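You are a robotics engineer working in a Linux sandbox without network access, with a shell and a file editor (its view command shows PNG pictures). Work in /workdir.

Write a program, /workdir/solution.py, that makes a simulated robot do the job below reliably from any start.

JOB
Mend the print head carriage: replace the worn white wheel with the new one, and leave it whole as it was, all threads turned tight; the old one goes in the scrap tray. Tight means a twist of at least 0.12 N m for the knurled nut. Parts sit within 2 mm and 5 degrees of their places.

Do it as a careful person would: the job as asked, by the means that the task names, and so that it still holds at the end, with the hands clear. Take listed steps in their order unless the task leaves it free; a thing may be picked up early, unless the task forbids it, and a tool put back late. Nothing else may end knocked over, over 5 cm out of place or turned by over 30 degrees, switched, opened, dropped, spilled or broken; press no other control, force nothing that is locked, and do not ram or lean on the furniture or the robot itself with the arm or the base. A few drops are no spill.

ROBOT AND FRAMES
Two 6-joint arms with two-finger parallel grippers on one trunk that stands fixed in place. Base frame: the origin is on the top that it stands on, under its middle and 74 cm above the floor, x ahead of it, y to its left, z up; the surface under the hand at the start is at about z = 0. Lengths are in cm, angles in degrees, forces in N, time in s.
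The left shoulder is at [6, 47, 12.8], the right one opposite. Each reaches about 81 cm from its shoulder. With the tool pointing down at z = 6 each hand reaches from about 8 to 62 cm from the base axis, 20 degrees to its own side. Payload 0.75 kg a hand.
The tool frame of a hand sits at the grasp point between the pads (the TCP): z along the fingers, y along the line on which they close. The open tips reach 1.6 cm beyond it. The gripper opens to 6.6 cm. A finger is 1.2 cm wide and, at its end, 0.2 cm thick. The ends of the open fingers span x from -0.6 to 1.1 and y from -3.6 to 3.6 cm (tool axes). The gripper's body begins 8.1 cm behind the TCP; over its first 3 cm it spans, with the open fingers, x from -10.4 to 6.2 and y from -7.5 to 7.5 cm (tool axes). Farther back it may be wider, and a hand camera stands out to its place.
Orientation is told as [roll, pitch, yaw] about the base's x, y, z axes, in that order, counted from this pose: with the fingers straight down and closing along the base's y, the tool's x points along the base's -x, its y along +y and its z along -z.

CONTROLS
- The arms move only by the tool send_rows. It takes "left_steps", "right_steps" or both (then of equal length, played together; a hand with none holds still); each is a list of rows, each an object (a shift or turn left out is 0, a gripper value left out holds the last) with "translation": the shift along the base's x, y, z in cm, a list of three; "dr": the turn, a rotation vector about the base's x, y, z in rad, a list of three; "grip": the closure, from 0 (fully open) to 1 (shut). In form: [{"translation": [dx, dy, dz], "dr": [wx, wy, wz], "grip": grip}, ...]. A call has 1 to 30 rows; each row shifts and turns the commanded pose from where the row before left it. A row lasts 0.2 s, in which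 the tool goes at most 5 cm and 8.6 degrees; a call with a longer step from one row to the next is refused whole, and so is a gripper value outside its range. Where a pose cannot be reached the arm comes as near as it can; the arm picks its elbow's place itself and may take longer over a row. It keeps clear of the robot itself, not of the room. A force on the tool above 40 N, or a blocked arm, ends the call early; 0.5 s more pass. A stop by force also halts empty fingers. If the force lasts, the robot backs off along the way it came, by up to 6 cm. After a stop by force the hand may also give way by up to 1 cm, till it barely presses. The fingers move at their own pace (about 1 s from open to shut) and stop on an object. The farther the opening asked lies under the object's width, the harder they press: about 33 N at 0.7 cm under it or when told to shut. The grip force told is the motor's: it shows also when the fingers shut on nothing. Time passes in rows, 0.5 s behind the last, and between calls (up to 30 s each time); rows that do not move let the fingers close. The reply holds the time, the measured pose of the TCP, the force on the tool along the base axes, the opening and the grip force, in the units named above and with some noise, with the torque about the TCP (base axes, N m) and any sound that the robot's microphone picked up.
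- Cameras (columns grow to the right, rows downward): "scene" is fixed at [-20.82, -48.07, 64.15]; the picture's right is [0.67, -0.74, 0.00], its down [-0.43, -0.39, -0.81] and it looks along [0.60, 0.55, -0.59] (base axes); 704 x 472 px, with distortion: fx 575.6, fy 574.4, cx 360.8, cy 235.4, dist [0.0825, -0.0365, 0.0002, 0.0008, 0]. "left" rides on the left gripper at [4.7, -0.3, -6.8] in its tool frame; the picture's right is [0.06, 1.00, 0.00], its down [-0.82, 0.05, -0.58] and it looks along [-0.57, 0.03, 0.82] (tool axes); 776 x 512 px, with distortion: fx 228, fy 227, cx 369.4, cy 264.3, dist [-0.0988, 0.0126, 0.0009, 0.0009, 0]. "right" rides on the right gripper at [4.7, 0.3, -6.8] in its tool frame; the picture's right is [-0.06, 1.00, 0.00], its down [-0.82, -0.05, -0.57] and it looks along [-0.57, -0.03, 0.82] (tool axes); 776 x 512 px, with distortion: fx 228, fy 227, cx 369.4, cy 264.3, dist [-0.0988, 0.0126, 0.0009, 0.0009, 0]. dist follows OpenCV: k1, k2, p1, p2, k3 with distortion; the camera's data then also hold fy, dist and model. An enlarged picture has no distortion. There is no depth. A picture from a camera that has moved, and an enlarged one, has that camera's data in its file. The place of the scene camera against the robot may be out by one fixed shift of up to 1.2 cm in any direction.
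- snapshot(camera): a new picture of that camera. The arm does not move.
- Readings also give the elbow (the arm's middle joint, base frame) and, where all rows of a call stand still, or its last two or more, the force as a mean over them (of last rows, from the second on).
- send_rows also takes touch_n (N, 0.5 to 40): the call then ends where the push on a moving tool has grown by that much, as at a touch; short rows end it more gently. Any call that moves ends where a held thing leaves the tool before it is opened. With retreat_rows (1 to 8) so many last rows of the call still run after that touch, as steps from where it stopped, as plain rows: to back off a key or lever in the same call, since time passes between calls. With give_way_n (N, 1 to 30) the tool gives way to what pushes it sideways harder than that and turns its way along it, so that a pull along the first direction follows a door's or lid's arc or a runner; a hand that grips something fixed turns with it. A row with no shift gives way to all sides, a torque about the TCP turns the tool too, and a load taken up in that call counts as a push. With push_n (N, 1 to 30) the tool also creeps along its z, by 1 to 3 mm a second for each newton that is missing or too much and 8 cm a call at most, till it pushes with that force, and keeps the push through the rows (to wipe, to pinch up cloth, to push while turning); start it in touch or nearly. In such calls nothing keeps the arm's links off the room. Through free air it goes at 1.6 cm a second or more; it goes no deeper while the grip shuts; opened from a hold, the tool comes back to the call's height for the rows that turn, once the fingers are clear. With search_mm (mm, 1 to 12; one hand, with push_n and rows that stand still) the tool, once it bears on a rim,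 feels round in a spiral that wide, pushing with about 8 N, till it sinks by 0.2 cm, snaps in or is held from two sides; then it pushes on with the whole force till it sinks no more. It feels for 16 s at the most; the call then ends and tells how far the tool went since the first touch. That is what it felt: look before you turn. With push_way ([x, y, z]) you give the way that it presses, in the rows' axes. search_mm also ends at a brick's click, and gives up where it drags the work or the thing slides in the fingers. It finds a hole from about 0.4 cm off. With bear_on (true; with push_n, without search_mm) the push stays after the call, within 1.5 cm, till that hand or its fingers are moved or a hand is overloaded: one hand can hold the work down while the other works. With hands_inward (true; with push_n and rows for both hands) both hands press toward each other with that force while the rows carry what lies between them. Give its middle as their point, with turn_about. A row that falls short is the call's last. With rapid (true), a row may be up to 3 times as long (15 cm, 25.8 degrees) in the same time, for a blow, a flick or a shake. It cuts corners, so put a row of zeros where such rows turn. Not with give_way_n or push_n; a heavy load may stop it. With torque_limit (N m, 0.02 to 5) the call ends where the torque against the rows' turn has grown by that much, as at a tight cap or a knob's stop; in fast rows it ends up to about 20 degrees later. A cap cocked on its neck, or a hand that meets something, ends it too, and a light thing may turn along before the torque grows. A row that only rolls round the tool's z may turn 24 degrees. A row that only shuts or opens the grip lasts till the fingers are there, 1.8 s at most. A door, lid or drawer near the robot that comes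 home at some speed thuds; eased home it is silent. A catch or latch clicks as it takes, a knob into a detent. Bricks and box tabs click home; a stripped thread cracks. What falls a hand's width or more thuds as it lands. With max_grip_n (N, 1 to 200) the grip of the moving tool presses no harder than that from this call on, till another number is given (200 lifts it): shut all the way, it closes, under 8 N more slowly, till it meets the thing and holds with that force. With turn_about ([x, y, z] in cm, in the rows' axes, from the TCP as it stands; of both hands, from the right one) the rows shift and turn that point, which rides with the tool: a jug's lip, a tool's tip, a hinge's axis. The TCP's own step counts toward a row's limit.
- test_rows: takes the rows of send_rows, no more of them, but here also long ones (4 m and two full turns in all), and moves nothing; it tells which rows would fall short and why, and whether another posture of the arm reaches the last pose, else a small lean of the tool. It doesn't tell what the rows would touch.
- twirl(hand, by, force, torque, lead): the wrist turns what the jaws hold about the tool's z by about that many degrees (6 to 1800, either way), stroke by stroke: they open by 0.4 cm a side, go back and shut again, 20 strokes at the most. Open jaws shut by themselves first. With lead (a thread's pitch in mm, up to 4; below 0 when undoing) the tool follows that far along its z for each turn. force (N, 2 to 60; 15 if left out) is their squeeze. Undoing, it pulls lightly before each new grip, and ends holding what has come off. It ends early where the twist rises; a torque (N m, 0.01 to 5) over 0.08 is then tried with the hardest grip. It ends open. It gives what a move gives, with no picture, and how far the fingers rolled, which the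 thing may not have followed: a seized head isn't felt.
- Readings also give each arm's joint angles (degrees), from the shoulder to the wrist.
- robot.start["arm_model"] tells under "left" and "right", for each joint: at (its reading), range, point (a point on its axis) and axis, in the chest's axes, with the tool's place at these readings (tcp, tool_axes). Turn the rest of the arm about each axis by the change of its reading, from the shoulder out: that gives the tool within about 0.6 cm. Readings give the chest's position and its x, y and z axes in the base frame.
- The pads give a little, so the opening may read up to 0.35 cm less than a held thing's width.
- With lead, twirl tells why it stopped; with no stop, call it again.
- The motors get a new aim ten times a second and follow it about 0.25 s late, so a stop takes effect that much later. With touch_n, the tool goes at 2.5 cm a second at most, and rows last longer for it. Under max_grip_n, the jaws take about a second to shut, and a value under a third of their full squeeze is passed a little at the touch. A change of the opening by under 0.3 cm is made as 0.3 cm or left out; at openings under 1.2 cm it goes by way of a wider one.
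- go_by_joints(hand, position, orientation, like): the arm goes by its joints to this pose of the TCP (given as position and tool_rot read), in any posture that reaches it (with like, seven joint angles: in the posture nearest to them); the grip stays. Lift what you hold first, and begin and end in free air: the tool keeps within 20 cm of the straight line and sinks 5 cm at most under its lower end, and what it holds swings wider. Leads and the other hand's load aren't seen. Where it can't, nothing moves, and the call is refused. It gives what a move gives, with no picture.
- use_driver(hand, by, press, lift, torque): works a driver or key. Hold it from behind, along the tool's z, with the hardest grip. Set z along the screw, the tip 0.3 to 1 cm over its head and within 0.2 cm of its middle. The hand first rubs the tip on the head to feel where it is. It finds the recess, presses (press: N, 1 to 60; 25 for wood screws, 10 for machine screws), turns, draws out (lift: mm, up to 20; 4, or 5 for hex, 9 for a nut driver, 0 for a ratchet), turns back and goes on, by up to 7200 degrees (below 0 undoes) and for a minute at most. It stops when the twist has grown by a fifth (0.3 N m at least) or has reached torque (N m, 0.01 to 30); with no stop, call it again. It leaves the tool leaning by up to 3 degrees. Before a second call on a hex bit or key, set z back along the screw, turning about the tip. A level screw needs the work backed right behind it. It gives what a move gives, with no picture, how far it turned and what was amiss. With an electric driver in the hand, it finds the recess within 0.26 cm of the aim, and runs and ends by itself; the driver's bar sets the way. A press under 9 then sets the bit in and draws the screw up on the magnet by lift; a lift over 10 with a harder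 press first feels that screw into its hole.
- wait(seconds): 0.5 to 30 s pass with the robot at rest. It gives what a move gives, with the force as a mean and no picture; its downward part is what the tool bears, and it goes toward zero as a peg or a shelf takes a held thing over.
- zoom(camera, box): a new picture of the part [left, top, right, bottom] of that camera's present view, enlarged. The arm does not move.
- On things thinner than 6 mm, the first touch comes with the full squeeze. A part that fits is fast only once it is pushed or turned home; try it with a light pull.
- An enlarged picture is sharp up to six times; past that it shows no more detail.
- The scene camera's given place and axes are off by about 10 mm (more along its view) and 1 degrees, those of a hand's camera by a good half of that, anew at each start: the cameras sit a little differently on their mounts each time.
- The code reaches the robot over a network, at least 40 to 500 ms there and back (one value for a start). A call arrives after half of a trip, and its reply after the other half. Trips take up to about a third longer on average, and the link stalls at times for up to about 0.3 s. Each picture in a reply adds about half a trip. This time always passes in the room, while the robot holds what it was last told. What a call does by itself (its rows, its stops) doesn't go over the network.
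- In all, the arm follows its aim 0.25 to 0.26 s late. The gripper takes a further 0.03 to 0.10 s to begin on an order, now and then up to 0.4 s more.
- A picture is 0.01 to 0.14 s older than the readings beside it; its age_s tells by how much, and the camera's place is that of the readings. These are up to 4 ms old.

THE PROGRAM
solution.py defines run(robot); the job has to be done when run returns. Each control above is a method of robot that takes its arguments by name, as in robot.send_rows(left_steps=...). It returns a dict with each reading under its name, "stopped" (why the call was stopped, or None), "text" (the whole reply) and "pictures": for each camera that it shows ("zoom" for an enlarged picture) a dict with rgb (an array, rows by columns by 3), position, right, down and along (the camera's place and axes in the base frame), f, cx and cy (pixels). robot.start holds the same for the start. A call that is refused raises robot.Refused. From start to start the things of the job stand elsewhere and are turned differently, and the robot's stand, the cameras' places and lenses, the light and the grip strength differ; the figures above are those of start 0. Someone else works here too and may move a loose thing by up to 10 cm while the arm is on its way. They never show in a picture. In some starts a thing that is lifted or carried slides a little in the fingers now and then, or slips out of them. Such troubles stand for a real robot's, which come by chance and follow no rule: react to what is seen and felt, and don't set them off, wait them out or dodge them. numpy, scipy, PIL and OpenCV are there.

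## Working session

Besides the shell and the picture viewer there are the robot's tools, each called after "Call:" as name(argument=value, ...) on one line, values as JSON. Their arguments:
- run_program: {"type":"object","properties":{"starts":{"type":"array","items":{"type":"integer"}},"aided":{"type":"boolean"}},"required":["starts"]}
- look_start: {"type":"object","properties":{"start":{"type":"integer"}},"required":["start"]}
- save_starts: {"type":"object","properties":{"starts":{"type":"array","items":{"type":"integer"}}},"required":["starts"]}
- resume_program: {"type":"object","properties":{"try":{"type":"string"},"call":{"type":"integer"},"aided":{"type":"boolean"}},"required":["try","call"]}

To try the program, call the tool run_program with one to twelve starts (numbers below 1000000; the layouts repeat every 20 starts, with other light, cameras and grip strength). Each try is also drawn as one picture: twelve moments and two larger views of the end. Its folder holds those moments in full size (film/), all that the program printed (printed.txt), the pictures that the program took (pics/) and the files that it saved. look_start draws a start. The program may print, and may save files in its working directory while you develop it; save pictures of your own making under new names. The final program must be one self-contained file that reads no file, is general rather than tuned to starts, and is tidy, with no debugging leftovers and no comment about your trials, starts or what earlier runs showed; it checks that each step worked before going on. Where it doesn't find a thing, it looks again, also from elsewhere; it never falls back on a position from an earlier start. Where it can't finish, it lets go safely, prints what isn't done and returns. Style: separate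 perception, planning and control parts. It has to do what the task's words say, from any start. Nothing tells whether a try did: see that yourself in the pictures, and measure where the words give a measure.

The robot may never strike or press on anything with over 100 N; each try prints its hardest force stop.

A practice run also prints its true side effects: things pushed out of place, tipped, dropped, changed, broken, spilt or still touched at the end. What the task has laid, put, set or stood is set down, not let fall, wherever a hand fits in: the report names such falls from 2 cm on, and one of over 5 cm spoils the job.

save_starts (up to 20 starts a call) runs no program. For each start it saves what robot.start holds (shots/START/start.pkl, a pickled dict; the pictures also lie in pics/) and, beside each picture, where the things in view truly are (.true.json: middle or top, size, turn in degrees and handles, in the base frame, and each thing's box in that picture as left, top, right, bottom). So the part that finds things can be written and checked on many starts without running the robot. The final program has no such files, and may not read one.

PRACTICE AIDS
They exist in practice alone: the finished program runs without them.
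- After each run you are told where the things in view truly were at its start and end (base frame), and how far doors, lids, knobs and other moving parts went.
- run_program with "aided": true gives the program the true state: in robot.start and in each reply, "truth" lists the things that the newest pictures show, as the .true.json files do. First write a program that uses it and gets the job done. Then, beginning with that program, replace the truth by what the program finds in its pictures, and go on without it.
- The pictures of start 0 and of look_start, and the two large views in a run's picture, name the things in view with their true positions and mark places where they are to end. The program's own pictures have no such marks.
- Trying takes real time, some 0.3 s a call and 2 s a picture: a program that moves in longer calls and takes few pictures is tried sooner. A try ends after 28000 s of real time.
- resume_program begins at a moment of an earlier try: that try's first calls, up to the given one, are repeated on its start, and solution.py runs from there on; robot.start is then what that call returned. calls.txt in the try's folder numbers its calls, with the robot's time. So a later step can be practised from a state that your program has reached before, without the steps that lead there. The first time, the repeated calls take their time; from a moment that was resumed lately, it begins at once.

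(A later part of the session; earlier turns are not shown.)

```bash
cd /workdir && cat src/25_find.py src/60_run.py
```

```text
# ----------------------------------------------------------------------------
# Perception: finding things on the table
# ----------------------------------------------------------------------------

CELL = 0.2
GRID = np.mgrid[0:66:CELL, -50:50:CELL].transpose(1, 2, 0)
Patch = collections.namedtuple("Patch", "cells middle area shares whole")


def disc(radius):
    size = 2 * int(round(radius / CELL)) + 1
    return cv2.getStructuringElement(cv2.MORPH_ELLIPSE, (size, size))


def grow(mask, radius):
    return cv2.dilate(mask.astype(np.uint8), disc(radius)) > 0


def shrink(mask, radius):
    return cv2.erode(mask.astype(np.uint8), disc(radius)) > 0


class TopView:
    """A view laid out on a level plane, cell by cell of GRID; `hiding` are solids in the camera's frame."""

    def __init__(self, view, camera, height=0.0, hiding=()):
        self.view, self.camera, self.hiding = view, camera, list(hiding)
        local = carry(inverse(camera), np.dstack([GRID, np.full(GRID.shape[:2], height)]))
        pixels = view.pixels(local)
        self.seen = view.holds(pixels, 1) & (local[..., 2] > 1) & (np.linalg.norm(local, axis=-1) < 65)
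        cover = np.zeros(view.rgb.shape[:2], np.uint8)
        for _, flat in Stage(view, hiding).items:
            cv2.fillConvexPoly(cover, cv2.convexHull(flat.clip(-2e4, 2e4).astype(np.int32)), 1)
        grid = pixels.clip(-9, 9999).astype(np.float32)
        self.seen &= cv2.remap(cv2.dilate(cover, np.ones((5, 5))), grid, None, cv2.INTER_NEAREST) == 0
        rgb = cv2.remap(cv2.GaussianBlur(view.rgb, (0, 0), max(0.6, view.f / 700)), grid, None, cv2.INTER_LINEAR)
        tints, usual = tint(rgb), PAINT_TINTS[TABLE]
        woody = self.seen & (np.abs(tints[..., :2] - usual[:2]).max(axis=-1) < 0.04)
        if woody.sum() > 50:
            usual = np.median(tints[woody], axis=0)
        strength = (tints[..., :2] @ usual[:2]) / (usual[:2] @ usual[:2])
        aside = np.linalg.norm(tints[..., :2] - strength[..., None] * usual[:2], axis=-1)
        light = np.exp(10 * (tints[..., 2] - usual[2]))
        self.table = self.seen & (strength > 0.5) & (strength < 1.7) & (aside < 0.035) & (light > 0.42)
        self.paints = colour_classes(rgb)
        grey = np.linalg.norm(tints[..., :2], axis=-1) < 0.09
        self.paints[BLACK] = grey & (light < 0.6)
        self.paints[METAL] = grey & (light >= 0.6) & ~self.table

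    def patches(self, mask, gap=0.4):
        """Connected areas of a mask, with gaps up to twice this wide closed."""
        mask = shrink(grow(mask & self.seen, gap), gap)
        count, labels, stats, _ = cv2.connectedComponentsWithStats(mask.astype(np.uint8))
        rim = grow(~self.seen, CELL)
        found = []
        for label in np.flatnonzero(stats[1:, cv2.CC_STAT_AREA] * CELL ** 2 > 1.2) + 1:
            cells = labels == label
            shares = {key: float(area[cells].mean()) for key, area in self.paints.items()}
            found.append(Patch(GRID[cells], GRID[cells].mean(axis=0), cells.sum() * CELL ** 2, shares,
                               not rim[cells].any()))
        return found


def rectangle_round(points):
    """Level pose of the smallest rectangle round points, with x along its long side, and its sides."""
    middle, sides, angle = cv2.minAreaRect(np.asarray(points, np.float32))
    return make_pose((*middle, 0), about_z(angle + 90 * (sides[1] > sides[0]))), sorted(sides, reverse=True)


def spot_cradle(top):
    """Places that show the cradle's orange next to the brace's teal, the best first."""
    teal = GRID[top.paints[TEAL] & top.seen]
    found = []
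    for patch in top.patches(top.paints[ORANGE], 2.0):
        near = np.linalg.norm(teal - patch.middle, axis=1) < 13
        if patch.area > 25 and near.sum() * CELL ** 2 > 4:
            found.append((patch.area, tuple(rectangle_round(patch.cells)[0][:2, 3])))
    return [np.array(place) for _, place in sorted(found, reverse=True)]


def find_assembly(view, camera, solids, place, others):
    """Fit the whole assembly, whichever way it is turned, near a place on the table."""
    trials = [centre_on_colours(view, solids, inverse(camera) @ make_pose((*place, 0), about_z(yaw)), others, 180, 10)
              for yaw in range(0, 360, 15)]
    trials.sort(key=lambda trial: -trial[1])
    fits = [fit_pose(view, solids, pose, (3, 3, 3, 5, 5, 10), others, 1.0)
            for pose, _ in trials[:3]]
    return max(fits, key=lambda fit: fit.share)


def spot_tray(top):
    """Pose of the red tray, if most of its outline is in view."""
    for patch in top.patches(top.paints[RED]):
        if 50 < patch.area < 150:
            guess = inverse(top.camera) @ rectangle_round(patch.cells)[0]
            fit = max((fit_pose(top.view, TRAY, guess @ make_pose(rotation=about_z(yaw)), (2, 2, 0.3, 1, 1, 15),
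                                top.hiding, 1.5, spacing=3.0) for yaw in (0, 90)), key=lambda fit: fit.count)
            if fit.share > 0.65 and 3.0 * fit.count * fit.pose[2, 3] / top.view.f > 22:
                pose = top.camera @ fit.pose
                return make_pose((*pose[:2, 3], 0), about_z(heading(pose)))
    return None


def spot_dark_discs(top):
    """Places where a wheel may lie, as seen from afar."""
    return [patch.middle for patch in top.patches(~top.table)
            if patch.whole and 1.7 < patch.area < 6.5 and patch.shares[BLACK] + patch.shares[METAL] > 0.45]


def spot_coloured(top, kind):
    """Places that show about as much of its colour as a kind of part has, apart from areas as wide as the tray."""
    low, high = (1.6, 8.5) if kind.round else (8.0, 45.0)
    mask = top.paints[kind.paint]
    if kind.round:
        mask = mask & ~grow(shrink(grow(mask, 1.4), 3.6), 2.4)
    return [patch.middle for patch in top.patches(mask) if low < patch.area < high]


def spot_wheels(view, plane, radius, tyre, cell=0.05):
    """Points of a plane, posed in the camera's frame, that show the rings of a wheel's bearing; the best first."""
    grid = np.mgrid[-radius - 1:radius + 1:cell, -radius - 1:radius + 1:cell].transpose(1, 2, 0)
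    pixels = view.pixels(carry(plane, np.dstack([grid, np.zeros(grid.shape[:2])]))).clip(-9, 9999)
    light = cv2.GaussianBlur(np.log(view.colours(pixels).sum(axis=-1) + 18), (0, 0), 0.7)
    half = int(0.95 / cell)
    reach = np.linalg.norm(np.mgrid[-half:half + 1, -half:half + 1], axis=0) * cell
    pattern = np.full(reach.shape, tyre == METAL, np.float32)
    for ring, paint in RINGS[:-1]:
        pattern[reach < ring] = paint == METAL
    mask = ((reach > 0.3) & (reach < 0.95)).astype(np.float32)
    match = cv2.matchTemplate(light, cv2.GaussianBlur(pattern, (0, 0), 0.9), cv2.TM_CCOEFF_NORMED, mask=mask)
    match = np.nan_to_num(match, posinf=0, neginf=0) * view.holds(pixels[half:-half, half:-half], 5)
    peaks = np.argwhere((match > 0.55) & (match == cv2.dilate(match, np.ones((21, 21)))))
    return [grid[i + half, j + half] for i, j in sorted(peaks, key=lambda peak: -match[tuple(peak)])]


def fit_resting(view, kind, stance, ground, others):
    """Fit a part that rests in a stance, turned any way, near the origin of a level frame (in the camera's)."""
    yaws, sink, play = ([0], 0.02, 0.01) if kind.round and lean(stance) < 1 else (range(0, 360, 20), 0.2, 10)
    rough = [fit_part(view, kind, ground @ make_pose(rotation=about_z(yaw)) @ stance,
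                      (0.6, 0.6, sink, 0.1, 0.1, play), others, kind.search, inverse(stance)) for yaw in yaws]
    fine = [fit_part(view, kind, fit.pose, (0.3, 0.3, 0.4, 0.5, 0.5, 0.3 * play), others, 0.1, inverse(stance))
            for fit in sorted(rough, key=lambda fit: -fit.share)[:4]]
    return max(fine, key=lambda fit: fit.share)


def bore_contrast(view, kind, pose):
    """How well the bores stand out on the near side of a part that is posed in the camera's frame."""
    height = kind.height * (pose[:3, 2] @ pose[:3, 3] < 0)
    hole, face = [view.colours(view.pixels(carry(pose, [circle(radius, height, at=middle) for middle in
                                                        ([(0, 0)] if kind.round else STUDS)])))
                  for radius in (0.18, 0.43)]
    differences = np.linalg.norm(hole - np.median(face, axis=1, keepdims=True), axis=-1)
    return float(np.percentile(differences, 25, axis=1).sum())


def fit_any_stance(view, kind, ground, others):
    """The stance that suits a resting part best, and its fit. The bores tell which end of it is up."""
    fits = [fit_resting(view, kind, stance, ground, others) for stance in kind.stances]
    ratings = np.array([fit.share - 0.12 * (index > 0) for index, fit in enumerate(fits)])
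    if kind.seat != WHEEL_SEAT:
        bores = np.array([bore_contrast(view, kind, fit.pose) for fit in fits])
        ratings += 0.2 * np.minimum(bores / 30, 1)
        ratings[-1] += 0.3 if bores[-1] > 1.15 * bores[0] + 3 else -1.0
    best = int(np.argmax(ratings))
    return kind.stances[best], fits[best]


def tyre_lightness(view, pose, others):
    """How light the tyre of a wheel, posed in the camera's frame, looks beside the table."""
    points = carry(pose, np.concatenate([circle(1.07, 0.9), circle(WHEEL_RADIUS, 0.5)]))
    pixels = view.pixels(points)
    depth = Stage(view, placed(WHEEL, pose) + list(others)).cast(pixels)[1]
    pixels = pixels[view.holds(pixels) & (depth > points[:, 2] - 0.1)]
    if len(pixels) < 6:
        return 0.0
    return float(np.median(view.colours(pixels[None]).mean(axis=-1)) / np.percentile(view.rgb.mean(axis=-1), 70))


# ----------------------------------------------------------------------------
# The job
# ----------------------------------------------------------------------------

TRIES = 6


def attempt(robot, what, action, *parts):
    """Do one thing; tells whether it worked."""
    try:
        action(*parts)
        return True
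    except (Mishap, robot.Refused, np.linalg.LinAlgError) as trouble:
        print("Trouble (%s): %s" % (what, trouble))
        #DEV
        note('TROUBLE', what, trouble)
        #END
        return False


def mend(robot, bench, worker):
    """Take step after step as the state of the bench calls for, until all is in place or a step keeps failing."""
    actions = {"find": worker.find, "take off": worker.take_off, "set aside": worker.set_aside,
               "pick out the match of": worker.pick_out_worn, "scrap": worker.scrap, "pick up": worker.pick_up,
               "put on": worker.put_on, "seat": worker.seat, "tighten": worker.tighten}
    begun = collections.Counter()
    while True:
        step = next((step for step in bench.steps() if begun[step] < TRIES), None)
        if step is None:
            return
        begun[step] += 1
        verb, part = step
        what = "%s %s" % (verb, part.name)
        #DEV
        checkpoint(what)
        #END
        if not attempt(robot, what, actions[verb], part):
            attempt(robot, "get clear", worker.recover)


def run(robot):
    bench = Bench()
    worker = Worker(robot, bench)
    #DEV
    bench, worker = adopt(bench, worker)
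    #END
    if any(attempt(robot, "survey", worker.survey) for _ in range(2)):
        mend(robot, bench, worker)
    if bench.held is not None:
        attempt(robot, "let go", worker.abandon, bench.held)
    attempt(robot, "park", worker.park, worker.arm)
    left = bench.not_done()
    print("Not done: " + "; ".join(left) if left else "The wheel is replaced and the nuts are tight.")
```

```bash
cd /workdir && cat src/30_bench.py; cat dev/again.py dev/t44.py dev/res.py dev/build.py
```

```text
# ----------------------------------------------------------------------------
# Planning: what lies where, and where the hand fits
# ----------------------------------------------------------------------------

ON_CARRIAGE, ON_TABLE, IN_TRAY, IN_HAND, LOST = "on the carriage", "on the table", "in the tray", "in the hand", "lost"
CRUISE, BEFORE_MAST = 14.5, 12.0
NUT_CARRYING_TIPS = 0.31
STEEPEST_LEAN = 37.0


class Part:
    """A part that can be picked up. `local` is its pose on the carriage, in the tool or on the bench;
    `home` tells that it is known to be seated or tight."""

    def __init__(self, name, kind, stud=None):
        self.name, self.kind, self.stud = name, kind, stud
        self.state, self.local, self.home = ON_CARRIAGE, self.seat(), False

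    def seat(self, height=None):
        """Its place on the carriage, or a place above that."""
        middle = (0, 0) if self.stud is None else STUDS[self.stud]
        return make_pose((*middle, self.kind.seat if height is None else height))

    @property
    def yaws(self):
        """Turns about its axis that make no difference."""
        return range(0, 360, 15) if self.kind.round else [0]

    def grips(self, leans=(0,)):
        """Poses of the tool that holds it, in its own frame; the tool may lean about its closing line."""
        middle, yaws = ((0, 0), self.yaws) if self.kind.round else ((0.6, 0), (180, 0))
        tips = NUT_CARRYING_TIPS if self.kind is NUTS and self.state == ON_TABLE else self.kind.tips
        return [tool_pose((*middle, tips + 0.5 * abs(np.sin(np.radians(angle)))), yaw)
                @ tipped((0, 0, 0), angle) @ make_pose((-PAD_MIDDLE, 0, -FINGER_REACH))
                for angle in leans for yaw in yaws]

    @property
    def middle(self):
        return carry(self.local, (0, 0, self.kind.height / 2))

    @property
    def tilt(self):
        """Its angle from upright, or from the tool's axis while it is held."""
        return float(np.degrees(np.arccos(np.clip(self.local[2, 2] * (-1 if self.state == IN_HAND else 1), -1, 1))))

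    @property
    def askew(self):
        return self.tilt > STEEPEST_LEAN + 4

    def table_grips(self):
        """Poses of the tool that take it from the table. If it has fallen over, the tool leans
        toward its top, so that setting it down with the opposite lean turns it toward upright."""
        if not self.askew:
            return [self.local @ grip for grip in self.grips((0, -12, 12, -24, 24))]
        angles = [70.0, 110.0] if self.kind.seat == WHEEL_SEAT else [self.tilt - STEEPEST_LEAN]
        grips = [self.local @ tool_pose((0, 0, self.kind.height / 2), yaw) @ tipped((0, 0, 0), side * angle)
                 @ make_pose((-PAD_MIDDLE, 0, 0.25 - FINGER_REACH))
                 for angle in angles for side in (-1, 1) for yaw in self.yaws]
        return [grip for grip in grips if abs(grip[2, 1]) < 0.05 and grip[2, 2] < -0.75]

    @property
    def gape(self):
        """The opening that lets the fingers pass it."""
        return self.kind.width + 1.2

    def fills(self, opening):
        """Whether fingers that shut to this opening are on it."""
        return -0.4 < opening - self.kind.width < 0.1


def slab(xs, ys, height):
    x, y = np.meshgrid(*[np.linspace(*ends, int(ends[1] - ends[0]) + 2) for ends in (xs, ys)])
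    return np.c_[x.ravel(), y.ravel(), np.full(x.size, height)]


ASSEMBLY_TOPS = np.concatenate([slab((-5.8, 5.8), (-6.2, 6.2), 0.6), slab((-5, 5), (-4.6, 4.6), 5.1),
                                slab((-4, 4), (-3.6, 3.6), 9.9)])
BRACE_TOPS = np.concatenate([slab((-3.9, 3.9), (-0.9, 0.9), BRACE_HEIGHT), slab((2.1, 3.9), (-3.5, 3.5), BRACE_HEIGHT)])
MAST_TOPS = np.concatenate([circle(4.5, z, 16, (x, 0)) for x, z in ((-1.5, 14), (-4, 20), (-6.5, 27), (-9, 45))])
TRAY_TOPS = slab((-5.5, 5.5), (-4.25, 4.25), TRAY_RIM)
TRAY_TOPS = TRAY_TOPS[(np.abs(TRAY_TOPS[:, :2]) > [5.4, 4.2]).any(axis=1)]


def clearance(tool, opening, tops):
    """Room between the hand, with all that lies behind it, and the tops of things."""
    half = opening / 2
    #                 tool z,  x from, to,   half width
    boxes = np.array([(1.6,    -0.6,   1.1,  half + 0.55),
                      (0.7,    -1.3,   1.5,  half + 1.6),
                      (-1.5,   -2.0,   2.0,  half + 3.0),
                      (-3.2,   -2.6,   2.3,  half + 4.5),
                      (-5.4,   2.3,    7.9,  2.7),
                      (-8.0,   -10.5,  6.3,  7.6)]).T[:, :, None]
    x, y, z = carry(inverse(tool), tops).T
    gaps = np.maximum(np.maximum(z - boxes[0], np.abs(y) - boxes[3]), np.maximum(boxes[1] - x, x - boxes[2]))
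    return float(gaps.min(initial=20.0))


def in_easy_reach(arm, spot):
    return 4.0 < arm.spare_reach(tool_pose((*spot, 8.0), 0)) < 36.0


class Bench:
    """All that is known of the things on the table."""

    def __init__(self):
        self.cradle = self.carriage = self.tray = None
        self.nuts = [Part("nut %d" % (stud + 1), NUTS, stud) for stud in range(len(STUDS))]
        self.wheels = [Part("wheel %d" % (stud + 1), WHEELS, stud) for stud in range(len(STUDS))]
        self.brace = Part("the brace", BRACES)
        self.spare = Part("the new wheel", WHEELS)
        self.spare.state, self.worn = LOST, None
        self.parts = [*self.nuts, *self.wheels, self.brace, self.spare]
        self.bare = np.zeros(GRID.shape[:2], bool)
        self.clutter = np.zeros((0, 3))

    def pose_of(self, part):
        return self.carriage @ part.local if part.state == ON_CARRIAGE else part.local

    def carriage_solids(self, without=None):
        """The carriage and what is on it, in its own frame; the wheels only hide things."""
        solids = list(CARRIAGE)
        for part in self.parts:
            if part.state == ON_CARRIAGE and part is not without:
                plain = {"paint": UNKNOWN, "traced": False} if part.kind.seat == WHEEL_SEAT else {}
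                solids += placed(part.kind.solids, part.local, **plain)
        return solids

    def scenery(self, without=None):
        return placed(CRADLE, self.cradle) + placed(self.carriage_solids(without), self.carriage)

    def tray_solids(self):
        return [] if self.tray is None else placed(TRAY, self.tray)

    def in_tray(self, place, margin=0.0):
        if self.tray is None:
            return False
        return bool(np.all(np.abs(carry(inverse(self.tray), (*place[:2], 0))[:2]) - margin < (5.2, 3.95)))

    def stands_out(self, part, tool):
        """Whether a part between the fingers of a hand at this pose shows well: a nut doesn't against the red tray."""
        behind = carry(tool, np.array([-0.57, 0, 1]) * tool[2, 3])
        return part not in self.nuts or not self.in_tray(behind, 2.8)

    def table_solids(self):
        """The known things that stand loose on the table."""
        solids = self.tray_solids()
        for part in self.parts:
            if part.state == ON_TABLE:
                solids += placed(part.kind.solids, part.local)
        return solids

    def find_clutter(self):
        """Whatever is neither bare table nor a known thing counts as a steep heap."""
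        flat = np.dstack([GRID, np.zeros(GRID.shape[:2])])
        for part in self.parts:
            if part.state == ON_TABLE:
                self.bare = self.bare | (np.linalg.norm(GRID - part.middle[:2], axis=-1) < part.kind.radius + 1.0)
        known = self.bare.copy()
        for pose, halves in ((self.cradle, (6.6, 7.0)), (self.tray, (6.4, 5.2))):
            if pose is not None:
                known |= (np.abs(carry(inverse(pose), flat)[..., :2]) < halves).all(axis=-1)
        taken = grow(shrink(~known, CELL), CELL)
        depth = cv2.distanceTransform(taken.astype(np.uint8), cv2.DIST_L2, 5) * CELL
        heaps = np.dstack([GRID, np.minimum(1.5 + 2.2 * depth, 27.0)])[::4, ::4]
        self.clutter = heaps[taken[::4, ::4] & (depth[::4, ::4] < 14)]

    def tops(self, near, radius=18.0, without=None, assembly=True):
        """Top points of whatever stands round a place."""
        groups = [self.clutter, MAST_TOPS]
        if assembly:
            groups.append(carry(self.cradle, ASSEMBLY_TOPS))
        if self.tray is not None:
            groups.append(carry(self.tray, TRAY_TOPS))
        for part in self.parts:
            if part.state == ON_TABLE and part is not without:
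                groups.append(carry(part.local, corners_of(part.kind.solids)[::3] if part.kind.round else BRACE_TOPS))
        tops = np.concatenate(groups)
        return tops[np.linalg.norm(tops[:, :2] - near[:2], axis=1) < radius]

    def best_pose(self, arm, poses, part, assembly=True, wrist=None):
        """The index of a pose of the tool that has room, is in reach and upright, and turns the wrist little."""
        tops = self.tops(poses[0][:3, 3], without=part, assembly=assembly)
        wrist = arm.joints[5] if wrist is None else wrist
        ratings = []
        for index, pose in enumerate(poses):
            room = clearance(pose, part.gape, tops) if abs(arm.wrist_at(pose)) < 160 else -20.0
            effort = abs(arm.wrist_at(pose) - wrist) / 360 if part.kind.round else 0.5 * (index % 2)
            strain = 1.5 * max(3.0 - arm.spare_reach(pose), 0) + 0.1 * max(25.0 - arm.wrist_bend(pose), 0)
            ratings.append(min(room, 1.5) - strain - 0.03 * lean(pose) - 0.4 * effort)
        return int(np.argmax(ratings))

    def best_grip(self, arm, part):
        """The pose in which an arm best takes a part from the table, and the least of its room and spare reach."""
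        grips = part.table_grips()
        grip = grips[self.best_pose(arm, grips, part)]
        room = clearance(grip, part.gape, self.tops(grip[:3, 3], without=part))
        return grip, min(room, arm.spare_reach(grip) - 2.0)

    def is_heaped(self, place):
        """Whether a place lies well inside something unknown."""
        return self.tops(place, 1.5, assembly=False)[:, 2].max(initial=0.0) > 7.0

    def is_free(self, place, part):
        """Whether a part can be put down at this pose and be taken up again."""
        tops = self.tops(place[:3, 3], without=part)
        if np.linalg.norm(tops[:, :2] - place[:2, 3], axis=1).min(initial=20.0) < part.kind.radius + 3.2:
            return False
        grips = part.grips()[::2]
        return np.mean([clearance(place @ grip, part.gape, tops) > 1.5 for grip in grips]) > 0.3

    def free_place(self, part, arms):
        """A free pose on bare table near the cradle, away from the mast, that all these arms reach; or None."""
        spots = GRID[::5, ::5][(shrink(self.bare, part.kind.radius + 1.5) & (GRID[..., 0] > BEFORE_MAST))[::5, ::5]]
        cost = (np.linalg.norm(spots - self.cradle[:2, 3], axis=1) + 0.15 * np.abs(spots[:, 0] - 20)
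                + np.maximum(19 - np.linalg.norm(spots, axis=1), 0))
        for spot in spots[np.argsort(cost)]:
            place = make_pose((*spot, 0), about_z(heading(self.cradle)))
            if all(in_easy_reach(arm, spot) for arm in arms) and self.is_free(place, part):
                return place
        return None

    def roomiest_place(self, arm):
        """The pose on the table in an arm's reach that has most bare table round it."""
        room = cv2.distanceTransform(np.pad(self.bare, 1).astype(np.uint8), cv2.DIST_L2, 5)[1:-1:5, 1:-1:5]
        spots = GRID[::5, ::5].reshape(-1, 2)[np.argsort(-room.ravel())]
        return next(make_pose((*spot, 0)) for spot in spots if in_easy_reach(arm, spot))

    def route(self, arm, start, goal):
        """Poses that lead up, across in front of the mast and down to the goal, clear of everything."""
        def lifted(pose, front, height):
            return arm.within_reach(make_pose(np.maximum(pose[:3, 3], (front, -np.inf, height)), pose[:3, :3]))

        for height in (CRUISE, 18.0, 23.0, 30.0):
            across = [lifted(pose, BEFORE_MAST, height) for pose in (start, goal)]
            passed = arm.line(*across, 3.0)[1:-1:2]
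            if all(clearance(pose, arm.opening, self.tops(pose[:3, 3])) > 1.0 for pose in passed):
                break
        out, back = ([lifted(pose, -np.inf, height)] * bool(pose[0, 3] < BEFORE_MAST) for pose in (start, goal))
        return [*out, *across, *back, goal]

    def lookouts(self, last):
        """Places from which to seek a thing that was last seen at this one, near ones first."""
        ring = [last[:2] + offset for offset in circle(9.0, 0, 4)[:, :2]]
        wide = [np.array([x, y], float) for x in (16, 34) for y in (-30, -10, 10, 30)]
        return [np.clip(spot, (BEFORE_MAST, -42), (42, 42))
                for spot in [last[:2], *ring, *sorted(wide, key=lambda spot: length(spot - last[:2]))]]

    @property
    def held(self):
        return next((part for part in self.parts if part.state == IN_HAND), None)

    def steps(self):
        """What may be done next, as pairs of a verb and a part; a later one stands in when an earlier one fails."""
        stripping = self.worn is None or self.worn.state == ON_CARRIAGE
        lost = [part for part in self.parts if part.state == LOST]
        if self.held is not None:
            if not stripping and not self.held.askew:
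                yield "scrap" if self.held is self.worn else "put on", self.held
            yield "set aside", self.held
        elif lost:
            yield "find", lost[0]
        elif stripping:
            on = [part for part in (*self.nuts, self.brace, self.worn) if part and part.state == ON_CARRIAGE]
            yield ("take off", on[0]) if on else ("pick out the match of", self.spare)
        else:
            for part in (self.worn, self.spare, self.brace, *self.nuts):
                if part.state == ON_TABLE:
                    yield "pick up", part
                elif part.state == ON_CARRIAGE and not part.home:
                    yield "tighten" if part.kind is NUTS else "seat", part
                if part in (self.spare, self.brace) and not part.home:
                    return

    def not_done(self):
        """What is left of the job, in words."""
        if self.worn is None or self.worn.state == ON_CARRIAGE:
            left = ["the worn wheel is still on the carriage"]
            return left + ["%s is off and %s" % (part.name, part.state)
                           for part in (*self.nuts, self.brace) if part.state != ON_CARRIAGE]
        left = [] if self.worn.state == IN_TRAY else ["the worn wheel is not in the scrap tray"]
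        for part in (self.spare, self.brace, *self.nuts):
            if part.state != ON_CARRIAGE:
                left.append("%s is not on the carriage but %s" % (part.name, part.state))
            elif not part.home:
                left.append("%s is not known to be %s" % (part.name, "tight" if part.kind is NUTS else "seated"))
        return left

"""Offline: job state and picture at a zoom/snapshot call of a run."""
import json,sys,os,pickle,glob,zlib
from PIL import Image
for f in sorted(glob.glob('/workdir/src/*.py')): exec(compile(open(f).read(),f,'exec'))
exec(open('/workdir/dev/hooks.py').read())
def note(*a,view=None):
    if not QUIET[0]: print(' '.join('%.2f'%x if isinstance(x,(float,np.floating)) else str(x) for x in a))
    if view is not None: LASTVIEW[0]=view
LASTVIEW=[None]; QUIET=[False]
class Fake:
    def __init__(s,pic): s.pic=pic; s.start={}; s.n=0; s.t=0
    def zoom(s,**k): return {'pictures':{'zoom':s.pic}}
    def snapshot(s,camera): return {'pictures':{camera:s.pic}}
_C={}
def run_data(d):
    if d not in _C:
        calls=pickle.load(open(d+'/log.pkl','rb'))[1]; states=pickle.loads(zlib.decompress(open(d+'/states.z','rb').read()))
        z=[c[0] for c in calls if c[1]=='zoom']; zp=sorted(glob.glob(d+'/pics/*_zoom.png'),key=lambda f:int(os.path.basename(f).split('_')[0]))
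        files=dict(zip(z,zp[len(zp)-len(z):]))
        for side in('left','right'):
            z=[c[0] for c in calls if c[1]=='snapshot' and c[2]['camera']==side]; zp=sorted(glob.glob(d+'/pics/*_%s.png'%side),key=lambda f:int(os.path.basename(f).split('_')[0]))
            files.update(zip(z,zp[len(zp)-len(z):]))
        _C[d]=({c[0]:c for c in calls},states,files)
    return _C[d]
def at(d,n):
    calls,states,files=run_data(d); f=files[n][:-4]
    p=json.load(open(f+'.json')); p['rgb']=np.array(Image.open(f+'.png').convert('RGB'))
    robot=ROBOT[0]=Fake(p); job=thaw(copy.deepcopy(states[n]),robot)
    side=calls[n][2]['camera']; arm=[a for a in job.arms if a.side==side][0]
    return job,arm,View(p,arm.gains)
def looks(d,word):
    return [int(l.split()[0]) for l in open(d+'/notes.txt') if word in l and l[0].isdigit()]
exec(open('/workdir/dev/again.py').read())
d,n=sys.argv[1],int(sys.argv[2])
job,arm,view=at(d,n)
part=[p for p in job.bench.parts if p.name==sys.argv[3]][0]
pose=job.eyes.examine(arm,part,np.r_[part.middle[:2],0])
v=LASTVIEW[0]
print('f',v.f,'depth',(inverse(arm.camera)@pose)[:3,3])
px,nm,off,hit=v.marks[-1]
print(np.c_[px,off,hit].round(1)[::3])
im=draw(v); c=px.mean(0).astype(int)
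cv2.imwrite('/workdir/view/a.png',cv2.resize(im[c[1]-110:c[1]+110,c[0]-110:c[0]+110],None,fx=4,fy=4,interpolation=cv2.INTER_CUBIC))
"""res.py run_folder call [stop-prefix] [extra.py]: build a solution that resumes there"""
import sys,os
d,k=sys.argv[1],int(sys.argv[2]); stop=sys.argv[3] if len(sys.argv)>3 and sys.argv[3]!='-' else None
open('/workdir/dev/_res.py','w').write("STATE='%s'; STOP=%r\n"%(open(d+'/state%04d.txt'%k).read(),stop))
os.system('python3 /workdir/dev/build.py dev /workdir/dev/_res.py '+' '.join(sys.argv[4:]))
"""build.py final | build.py dev [extra.py]"""
import sys,glob,re
mode=sys.argv[1]
text=''.join(open(f).read() for f in sorted(glob.glob('/workdir/src/*.py')))
if mode=='final':
    text=re.sub(r'(?ms)^[ ]*#DEV\n.*?^[ ]*#END\n','',text)
else:
    text+='\n'+open('/workdir/dev/hooks.py').read()
    for f in sys.argv[2:]: text+='\n'+open(f).read()
compile(text,'solution.py','exec')
open('/workdir/solution.py','w').write(text)
print(len(text.splitlines()),'lines')
```

```bash
cd /workdir && cat src/40_arm.py; cat dev/hooks.py; ls runs | tail -40; ls runs/034_start612328 | head -20
```

```text
# ----------------------------------------------------------------------------
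# Control: one arm
# ----------------------------------------------------------------------------

class Mishap(Exception):
    """A step did not work out."""


def rows_between(start, goal):
    """As few rows as may lead from one commanded pose to another."""
    gap = gap_between(start, goal)
    rolling = length(gap[:3]) < 1e-4 and length(goal[:3, 2] - start[:3, 2]) < 1e-5
    count = int(np.ceil(max(1, length(gap[:3]) / 4.9, np.degrees(length(gap[3:])) / (23.5 if rolling else 8.5))))
    return [{"translation": (gap[:3] / count).tolist(), "dr": (gap[3:] / count).tolist()}] * count


class Kinematics:
    """The six turning joints of an arm, in the base frame. Angles are in degrees; the last one grows
    as the tool turns the way that tightens a nut."""

    JOINTS = [0, 1, 3, 4, 5, 6]

    def __init__(self, start, side):
        model = start["arm_model"][side]
        chest = make_pose(start["chest position"], np.array(start["chest axes"], float).T)
        self.signs = np.r_[np.ones(5), np.sign(np.dot(model["axis"][-1], model["tool_axes"][2]))]
        self.rest = self.angles(model["at"])
        self.low, self.high = np.sort([self.angles(ends) for ends in np.transpose(model["range"])], axis=0)
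        self.points = carry(chest, np.array(model["point"])[self.JOINTS])
        axes = np.array(model["axis"], float)[self.JOINTS] @ chest[:3, :3].T
        self.axes = axes * (self.signs / np.linalg.norm(axes, axis=1))[:, None]
        tool = chest[:3, :3] @ np.array(model["tool_axes"], float).T
        self.tool = make_pose(carry(chest, model["tcp"]), Rotation.from_matrix(tool).as_matrix())
        self.points[5], self.axes[5] = self.tool[:3, 3], self.tool[:3, 2]
        self.shoulder = self.points[1]
        self.span = length(self.points[2] - self.points[1]) + length(self.points[4] - self.points[2])
        self.hand = length(self.tool[:3, 3] - self.points[4])

    def angles(self, readings):
        return np.array(readings, float)[self.JOINTS] * self.signs

    def forward(self, joints):
        """Tool pose, and its change per degree of each joint."""
        pose, lines = np.eye(4), []
        for point, axis, angle in zip(self.points, self.axes, np.radians(joints - self.rest)):
            lines.append((carry(pose, point), pose[:3, :3] @ axis))
            pose = pose @ make_pose(point, turn(axis * angle)) @ make_pose(-point)
        pose = pose @ self.tool
        points, axes = np.array(lines).transpose(1, 0, 2)
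        return pose, np.radians(np.c_[np.cross(axes, pose[:3, 3] - points), axes].T)

    def solve(self, pose, near):
        joints = np.array(near, float)
        scale = np.array([1, 1, 1, 20, 20, 20.0])
        for _ in range(40):
            now, slope = self.forward(joints)
            slope, gap = slope * scale[:, None], gap_between(now, pose) * scale
            step = np.linalg.solve(slope.T @ slope + 1e-5 * np.eye(6), slope.T @ gap)
            joints += step * min(1.0, 15 / max(np.abs(step).max(), 1e-9))
            if np.abs(step).max() < 1e-3:
                break
        return joints


class Arm:
    """An arm that is steered by true poses.

    The readings are off by an offset in each joint and a shift of the base; both are learnt from
    pictures. Each joint sticks within a dead band of its aim, so the aim leads the wanted motion."""

    DEAD_BAND = np.array([0.27, 0.65, 0.24, 0.05, 0.0, 0.5])
    FIRST_SAG, MOST_SAG = np.array([0, -1.2, 0, 0, 0, 0]), 3.5
    SAG_GAIN = np.array([0.5, 0.5, 0.5, 0.35, 0.35, 0.2])
    ALL, UPPER_ARM = [0, 1, 2, 3, 4, 5], [1, 2]
    WRIST, ELBOW, SHOULDER = [3, 4, 5], [2, 3, 4, 5], [1, 3, 4, 5]
    FIRST_DOUBT = np.array([3.0, 1.5, 1.5, 2.5, 2.5, 2.5, 1.2, 1.2, 0.3])
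    DRIFT = np.array([0.02, 0.03, 0.03, 0.03, 0.03, 0.03, 0.01, 0.01, 0.01])

    def __init__(self, robot, side):
        self.robot, self.side = robot, side
        self.chain = Kinematics(robot.start, side)
        self.lens = robot.start["pictures"][side]
        self.errors, self.doubt = np.zeros(9), np.diag(self.FIRST_DOUBT ** 2)
        self.note(robot.start)
        self.sag = self.FIRST_SAG
        self.command, self.anchored = self.chain.forward(self.joints + self.sag)[0], False
        self.mount = inverse(self.chain.forward(self.joints)[0]) @ View(self.lens).read
        self.last_fix, self.gains = self.joints, np.ones(3)

    def note(self, reply):
        self.reply = reply
        angles = Rotation.from_euler("xyz", self.reading("tool_rot"), degrees=True)
        read = make_pose(self.reading("position"), angles.as_matrix() @ POINTING_DOWN)
        self.joints = self.chain.solve(read, self.chain.angles(self.reading("joint angles")))
        self.opening = float(self.reading("grip_width"))
        return reply

    def reading(self, name):
        return self.reply[self.side + "_" + name]

    def pose_at(self, joints):
        return make_pose(self.errors[6:]) @ self.chain.forward(joints + self.errors[:6])[0]

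    def joints_for(self, pose, near):
        return self.chain.solve(make_pose(-self.errors[6:]) @ pose, near + self.errors[:6]) - self.errors[:6]

    @property
    def pose(self):
        return self.pose_at(self.joints)

    @property
    def camera(self):
        return self.pose @ self.mount

    def shoulder_to_wrist(self, pose):
        return pose[:3, 3] - self.chain.hand * pose[:3, 2] - self.errors[6:] - self.chain.shoulder

    def spare_reach(self, pose):
        """How far the arm is from being stretched out at this tool pose."""
        return self.chain.span - length(self.shoulder_to_wrist(pose))

    def wrist_bend(self, pose):
        """Angle between the forearm and the tool at this pose; near zero, two of the wrist's joints line up."""
        way = self.shoulder_to_wrist(pose)
        slope = np.arcsin(way[2] / length(way)) - np.arccos(min(length(way) / self.chain.span, 1.0))
        forearm = np.r_[np.cos(slope) * way[:2] / length(way[:2]), np.sin(slope)]
        return float(np.degrees(np.arccos(np.clip(forearm @ pose[:3, 2], -1, 1))))

    def bearing(self, pose):
        """Direction from the shoulder to a pose: the tool's yaw with the wrist at its middle."""
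        x, y, _ = pose[:3, 3] - self.errors[6:] - self.chain.shoulder
        return float(np.degrees(np.arctan2(y, x)))

    def wrist_at(self, pose):
        return wrap(self.bearing(pose) - tool_yaw(pose) - self.errors[5])

    def within_reach(self, pose, spare=2.0, below=0.0):
        """The pose, leant outward about the TCP or a point below it, as far as the arm needs to reach it."""
        axis, pivot = about_z(self.bearing(pose)) @ [0, -1, 0], pose[:3, 3] - [0, 0, below]
        for angle in range(0, 46):
            leant = make_pose(pivot, turn(np.radians(angle) * axis)) @ make_pose(-pivot) @ pose
            if self.spare_reach(leant) >= spare:
                break
        return leant

    def learn(self, pose, spread):
        """Take in a measured true pose of the tool; `spread` is the covariance of its shift and turn."""
        travelled = np.abs(self.joints - self.last_fix)[:5].sum()
        doubt = self.doubt + np.diag(self.DRIFT ** 2) * (1 + travelled / 10)
        slope = np.c_[self.chain.forward(self.joints + self.errors[:6])[1], np.eye(6, 3)]
        gain = doubt @ slope.T @ np.linalg.inv(slope @ doubt @ slope.T + spread)
        before = self.errors
        for _ in range(3):
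            self.errors = before + gain @ (gap_between(self.pose, pose) + slope @ (self.errors - before))
        self.doubt, self.last_fix = doubt - gain @ slope @ doubt, self.joints

    def zoom(self, points, margin=0.0):
        """An enlarged view of these true points, with a margin in cm."""
        local = carry(inverse(self.camera), points)
        depth = np.maximum(local[:, 2:], 2.0)
        flat = np.concatenate([(local[:, :2] + side * margin) / depth for side in (-1, 1)]).clip(-1.6, 1.6)
        square = (flat ** 2).sum(axis=1, keepdims=True)
        bent = flat * (1 + self.lens["dist"][0] * square + self.lens["dist"][1] * square ** 2)
        pixels = bent * self.lens["f"] + [self.lens["cx"], self.lens["cy"]]
        size = np.array(self.lens["rgb"].shape[1::-1])
        half = size * np.clip((np.ptp(pixels, axis=0) / size).max(), 1 / 6, 0.98) / 2
        middle = np.clip((pixels.min(axis=0) + pixels.max(axis=0)) / 2, half, size - half)
        box = [int(round(value)) for value in (*(middle - half), *(middle + half))]
        return View(self.robot.zoom(camera=self.side, box=box)["pictures"]["zoom"], self.gains)

    def snapshot(self):
        return View(self.robot.snapshot(camera=self.side)["pictures"][self.side], self.gains)

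    def anchor(self):
        """In free air, make sure of the commanded pose: the rows only ever change it."""
        angles = Rotation.from_matrix(self.command[:3, :3] @ POINTING_DOWN).as_euler("xyz", degrees=True)
        self.note(self.robot.go_by_joints(hand=self.side, position=self.command[:3, 3].tolist(),
                                          orientation=angles.tolist(), like=list(self.reading("joint angles"))))
        self.anchored = True

    def play(self, rows):
        """Send rows; tells why they ended early, in which case the measured pose stands for the commanded one."""
        reply = self.note(self.robot.send_rows(**{self.side + "_steps": rows}))
        stop = reply["stopped"] or ("the arm fell short" if "out of reach" in reply["text"] else None)
        if stop:
            self.command, self.anchored = self.chain.forward(self.joints)[0], False
            #DEV
            note('stop', stop)
            #END
        return stop

    def send(self, aims, free=ALL):
        """Play one row for each aim (joint angles). The joints that are free to follow show how much they sag."""
        aims = np.clip(aims, self.chain.low + 1 - self.sag, self.chain.high - 1 - self.sag)
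        poses = [self.command] + [self.chain.forward(aim + self.sag)[0] for aim in aims]
        rows = [row for start, goal in zip(poses, poses[1:]) for row in rows_between(start, goal)]
        before = self.joints
        for first in range(0, len(rows), 30):
            stop = self.play(rows[first:first + 30])
            if stop:
                raise Mishap(stop)
        self.command, slack, moved = poses[-1], aims[-1] - self.joints, self.joints - before
        one_way = (np.abs(moved) > 0.08) & np.all(np.diff(aims, axis=0) * np.sign(moved) > -0.02, axis=0)
        friction = np.where(one_way, np.sign(moved) * self.DEAD_BAND, slack.clip(-self.DEAD_BAND, self.DEAD_BAND))
        sag = self.sag + np.isin(range(6), free) * self.SAG_GAIN * (slack - friction)
        self.sag = sag.clip(-self.MOST_SAG, self.MOST_SAG)

    def follow(self, poses, lead=1.0, free=ALL):
        """Lead the tool through true poses, one for each row."""
        path = [self.joints]
        for pose in poses:
            pose = self.within_reach(pose, 0.3)
            if self.spare_reach(pose) < 0.3:
                raise Mishap("the way leads out of the %s arm's reach" % self.side)
            path.append(self.joints_for(pose, path[-1]))
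        aims = []
        for index in range(1, len(path)):
            way = path[index] - path[max(0, index - 4)]
            aims.append(path[index] + lead * self.DEAD_BAND * np.clip(way / 0.06, -1, 1))
        self.send(aims, free)

    def line(self, start, goal, step):
        """Poses along a straight line; the tool spins about its own axis the way that the wrist's range allows."""
        shift = goal[:3, 3] - start[:3, 3]
        spin = self.wrist_at(goal) - self.wrist_at(start) - wrap(self.bearing(goal) - self.bearing(start))
        swing = turn_vector(goal[:3, :3] @ about_z(-spin) @ start[:3, :3].T)
        count = int(max(1, np.ceil(length(shift) / step), np.ceil((abs(spin) + np.degrees(length(swing))) / 7)))
        return [make_pose(start[:3, 3] + share * shift, turn(share * swing) @ start[:3, :3] @ about_z(share * spin))
                for share in np.arange(1, count + 1) / count]

    def move(self, *goals, step=2.5, free=ALL):
        """Go through these true poses along straight lines."""
        stops = [self.pose, *goals]
        self.follow([pose for a, b in zip(stops, stops[1:]) for pose in self.line(a, b, step)], free=free)

    def nudge(self, goal, joints, tip=(0, 0, 0), rows=1, free=ALL):
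        """Bring a point of the tool to its goal by some joints alone, at the cost of a slight lean.

        The wrist by itself leaves the height as it is."""
        slope = self.chain.forward(self.joints + self.errors[:6])[1]
        slope[:3] += np.cross(slope[3:].T, self.pose[:3, :3] @ tip).T
        gap = np.r_[carry(goal, tip) - carry(self.pose, tip), gap_between(self.pose, goal)[3:]]
        wanted = [0, 1, 5] if len(joints) == 3 else [0, 1, 2, 5]
        step = np.zeros(6)
        step[joints] = np.linalg.solve(slope[wanted][:, joints], gap[wanted]).clip(-2.5, 2.5)
        lead = self.DEAD_BAND * np.clip(step / 0.06, -1, 1)
        self.send([self.joints + lead + step * (row + 1) / rows for row in range(rows)], free)

    def settle(self, goal, within=0.05, tries=6, tip=(0, 0, 0)):
        """Correct the pose until a point of the tool rests at its goal; gives how far aside it still is."""
        for attempt in range(tries + 1):
            miss = carry(goal, tip) - carry(self.pose, tip)
            aside, askew = length(miss[:2]), np.degrees(length(gap_between(self.pose, goal)[3:]))
            if attempt == tries or (aside < within and abs(miss[2]) < 0.15 and askew < 1.3):
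                return aside
            if length(miss) > 0.45 or askew >= 1.3:
                self.move(goal, step=0.5)
            else:
                self.nudge(goal, self.WRIST if abs(miss[2]) < 0.15 else self.ELBOW, tip)

    def roll_to(self, wrist, step=23.0, gripping=False):
        """Turn the last joint alone; a hand that grips bears down lightly meanwhile. Gives the twist (N m)."""
        count = int(max(np.ceil(abs(wrist - self.joints[5]) / step), 1))
        press = np.array([0, self.DEAD_BAND[1] + 0.2, 0, 0, 0, 0]) * gripping
        aims = [np.r_[self.joints[:5], angle] for angle in np.linspace(self.joints[5], wrist, count + 1)]
        self.send([aim + press for aim in aims] + aims[-1:] * gripping, [] if gripping else self.ALL)
        return -float(np.dot(self.reading("moment"), self.chain.forward(self.joints)[0][:3, 2]))

    def rest(self):
        """Hold still, with no pull on any joint."""
        self.send([self.joints], [])

    def open_to(self, opening):
        self.play([{"grip": float(np.clip(1 - opening / WIDE_OPEN, 0, 1))}])
import pickle,base64,zlib,traceback
np.set_printoptions(precision=2,suppress=True,linewidth=200)
class Log:
    def __init__(s,robot): s.r=robot; s.start=robot.start; s.Refused=robot.Refused; s.calls=[]; s.n=0; s.t=0; s.states={}
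    def __getattr__(s,name):
        if name.startswith('__'): raise AttributeError(name)
        def f(**k):
            if name in('zoom','snapshot') and JOB[0] is not None: s.states[s.n+1]=freeze(JOB[0])
            r=getattr(s.r,name)(**k); s.n+=1; s.t=r.get('time',s.t)
            s.calls.append((s.n,name,k,{a:b for a,b in r.items() if a not in('pictures','text')})); return r
        return f
    def save(s): pickle.dump(({a:b for a,b in s.start.items() if a!='pictures'},s.calls),open('log.pkl','wb')); open('states.z','wb').write(zlib.compress(pickle.dumps(s.states)))
def draw(v):
    im=np.ascontiguousarray(v.rgb.clip(0,255).astype(np.uint8)[:,:,::-1])
    for px,n,off,hit in v.marks:
        for p,h in zip(px,hit): cv2.circle(im,tuple(np.round(p*16).astype(int)),12,(0,255,0) if h else (255,0,255),-1,cv2.LINE_AA,4)
    return im
NOTES=[]; ROBOT=[None]; JOB=[None]
def note(*a,view=None):
    r=ROBOT[0]; line='%d %.0fs '%(r.n,r.t)+' '.join('%.2f'%x if isinstance(x,(float,np.floating)) else str(x) for x in a)
    NOTES.append(line); open('notes.txt','a').write(line+'\n')
    if view is not None:
        view.tag=getattr(view,'tag',None) or 'v%04d_%s.jpg'%(r.n,a[0].split()[0]); cv2.imwrite(view.tag,draw(view))
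def deg(g): return np.r_[g[:3]*10,np.degrees(g[3:])].round(1)
def show_map(b):
    im=np.zeros(GRID.shape[:2]+(3,),np.uint8); im[b.bare]=(110,150,180)
    for x,y,z in b.tops(np.array([30,0]),99): cv2.circle(im,(int((y+50)/CELL),int(x/CELL)),1,(255-int(z*9),0,int(z*9)),-1)
    cv2.imwrite('map%04d.png'%ROBOT[0].n,im[::-1,::-1])
def truth_near(reply,pose):
    t=reply.get('truth')
    if not t: return ''
    t=t if isinstance(t,list) else sum(t.values(),[])
    t=[x for x in t if x['name'] in('wheel','worn white wheel','knurled nut','wheel brace')]
    if not t: return ''
    x=min(t,key=lambda x:length(np.array(x['centre'])-pose[:3,3]-[0,0,.6]))
    return '<%s %s y%s t%s>'%(x['name'][-5:],x['centre'],x['yaw'],x['tilt'])
KINDS=[NUTS,WHEELS,WORN_WHEELS,BRACES]
def freeze(job):
    b=job.bench; P=lambda p:dict(vars(p),kind=[k is p.kind for k in KINDS].index(True))
    return dict(parts=[P(p) for p in b.parts],bench={k:v for k,v in vars(b).items() if k not in('nuts','wheels','brace','spare','parts','worn')},
      arms=[dict({k:v for k,v in vars(a).items() if k not in('robot','reply','lens','chain')},chain=vars(a.chain),lens=dict(a.lens,rgb=a.lens['rgb'].shape)) for a in job.arms],
      arm=job.arms.index(job.arm) if job.arm else None,worn=b.parts.index(b.worn) if b.worn else None,n=ROBOT[0].n)
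def thaw(d,robot):
    job=Worker.__new__(Worker); job.bench=b=Bench(); job.eyes=Eyes(b); job.failed_picks=collections.Counter(); vars(b).update(d['bench']); job.arms=[]
    for p,v in zip(b.parts,d['parts']): vars(p).update(v,kind=KINDS[v['kind']])
    for v in d['arms']:
        a=Arm.__new__(Arm); vars(a).update(v); a.chain=Kinematics.__new__(Kinematics); vars(a.chain).update(v['chain']); a.lens['rgb']=np.zeros(v['lens']['rgb'],np.uint8); a.robot=robot; job.arms.append(a)
        if a.side+'_position' in robot.start: a.note(robot.start)
    job.arm=job.arms[d['arm']] if d['arm'] is not None else None; b.worn=b.parts[d['worn']] if d['worn'] is not None else None; robot.n=d['n']
    return job
STATE=None; STOP=None
class Enough(Exception): pass
def checkpoint(what):
    open('state%04d.txt'%ROBOT[0].n,'wb').write(base64.b64encode(zlib.compress(pickle.dumps(freeze(JOB[0]))))); note('===',what)
    if STOP and what.startswith(STOP): raise Enough()
def adopt(bench,worker):
    JOB[0]=thaw(pickle.loads(zlib.decompress(base64.b64decode(STATE))),ROBOT[0]) if STATE else worker
    return JOB[0].bench,JOB[0]
_run=run; _Worker_init=Worker.__init__
def run(robot):
    robot=ROBOT[0]=Log(robot)
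    if STATE: Worker.__init__=Worker.survey=lambda *a:None
    try: _run(robot); note('=== end')
    except Enough: print('enough')
    except Exception as e:
        note(traceback.format_exc()); print('CRASH',repr(e))
    finally: robot.save()
030_start133
030_start134
030_start135
030_start136
030_start137
030_start138
030_start139
030_start140
030_start141
030_start142
030_start143
031_start142
032_start125371
032_start199725
032_start426444
032_start481300
032_start519506
032_start65288
032_start667113
032_start704390
032_start765862
032_start78037
032_start855187
032_start96949
033_start199725
034_start244038
034_start250916
034_start594232
034_start594941
034_start612328
034_start625585
034_start667634
034_start672979
034_start735703
034_start771895
034_start806730
034_start827589
035_start612328
036_start612328
037_start612328
calls.txt
film
film.png
pics
printed.txt
solution.py
```

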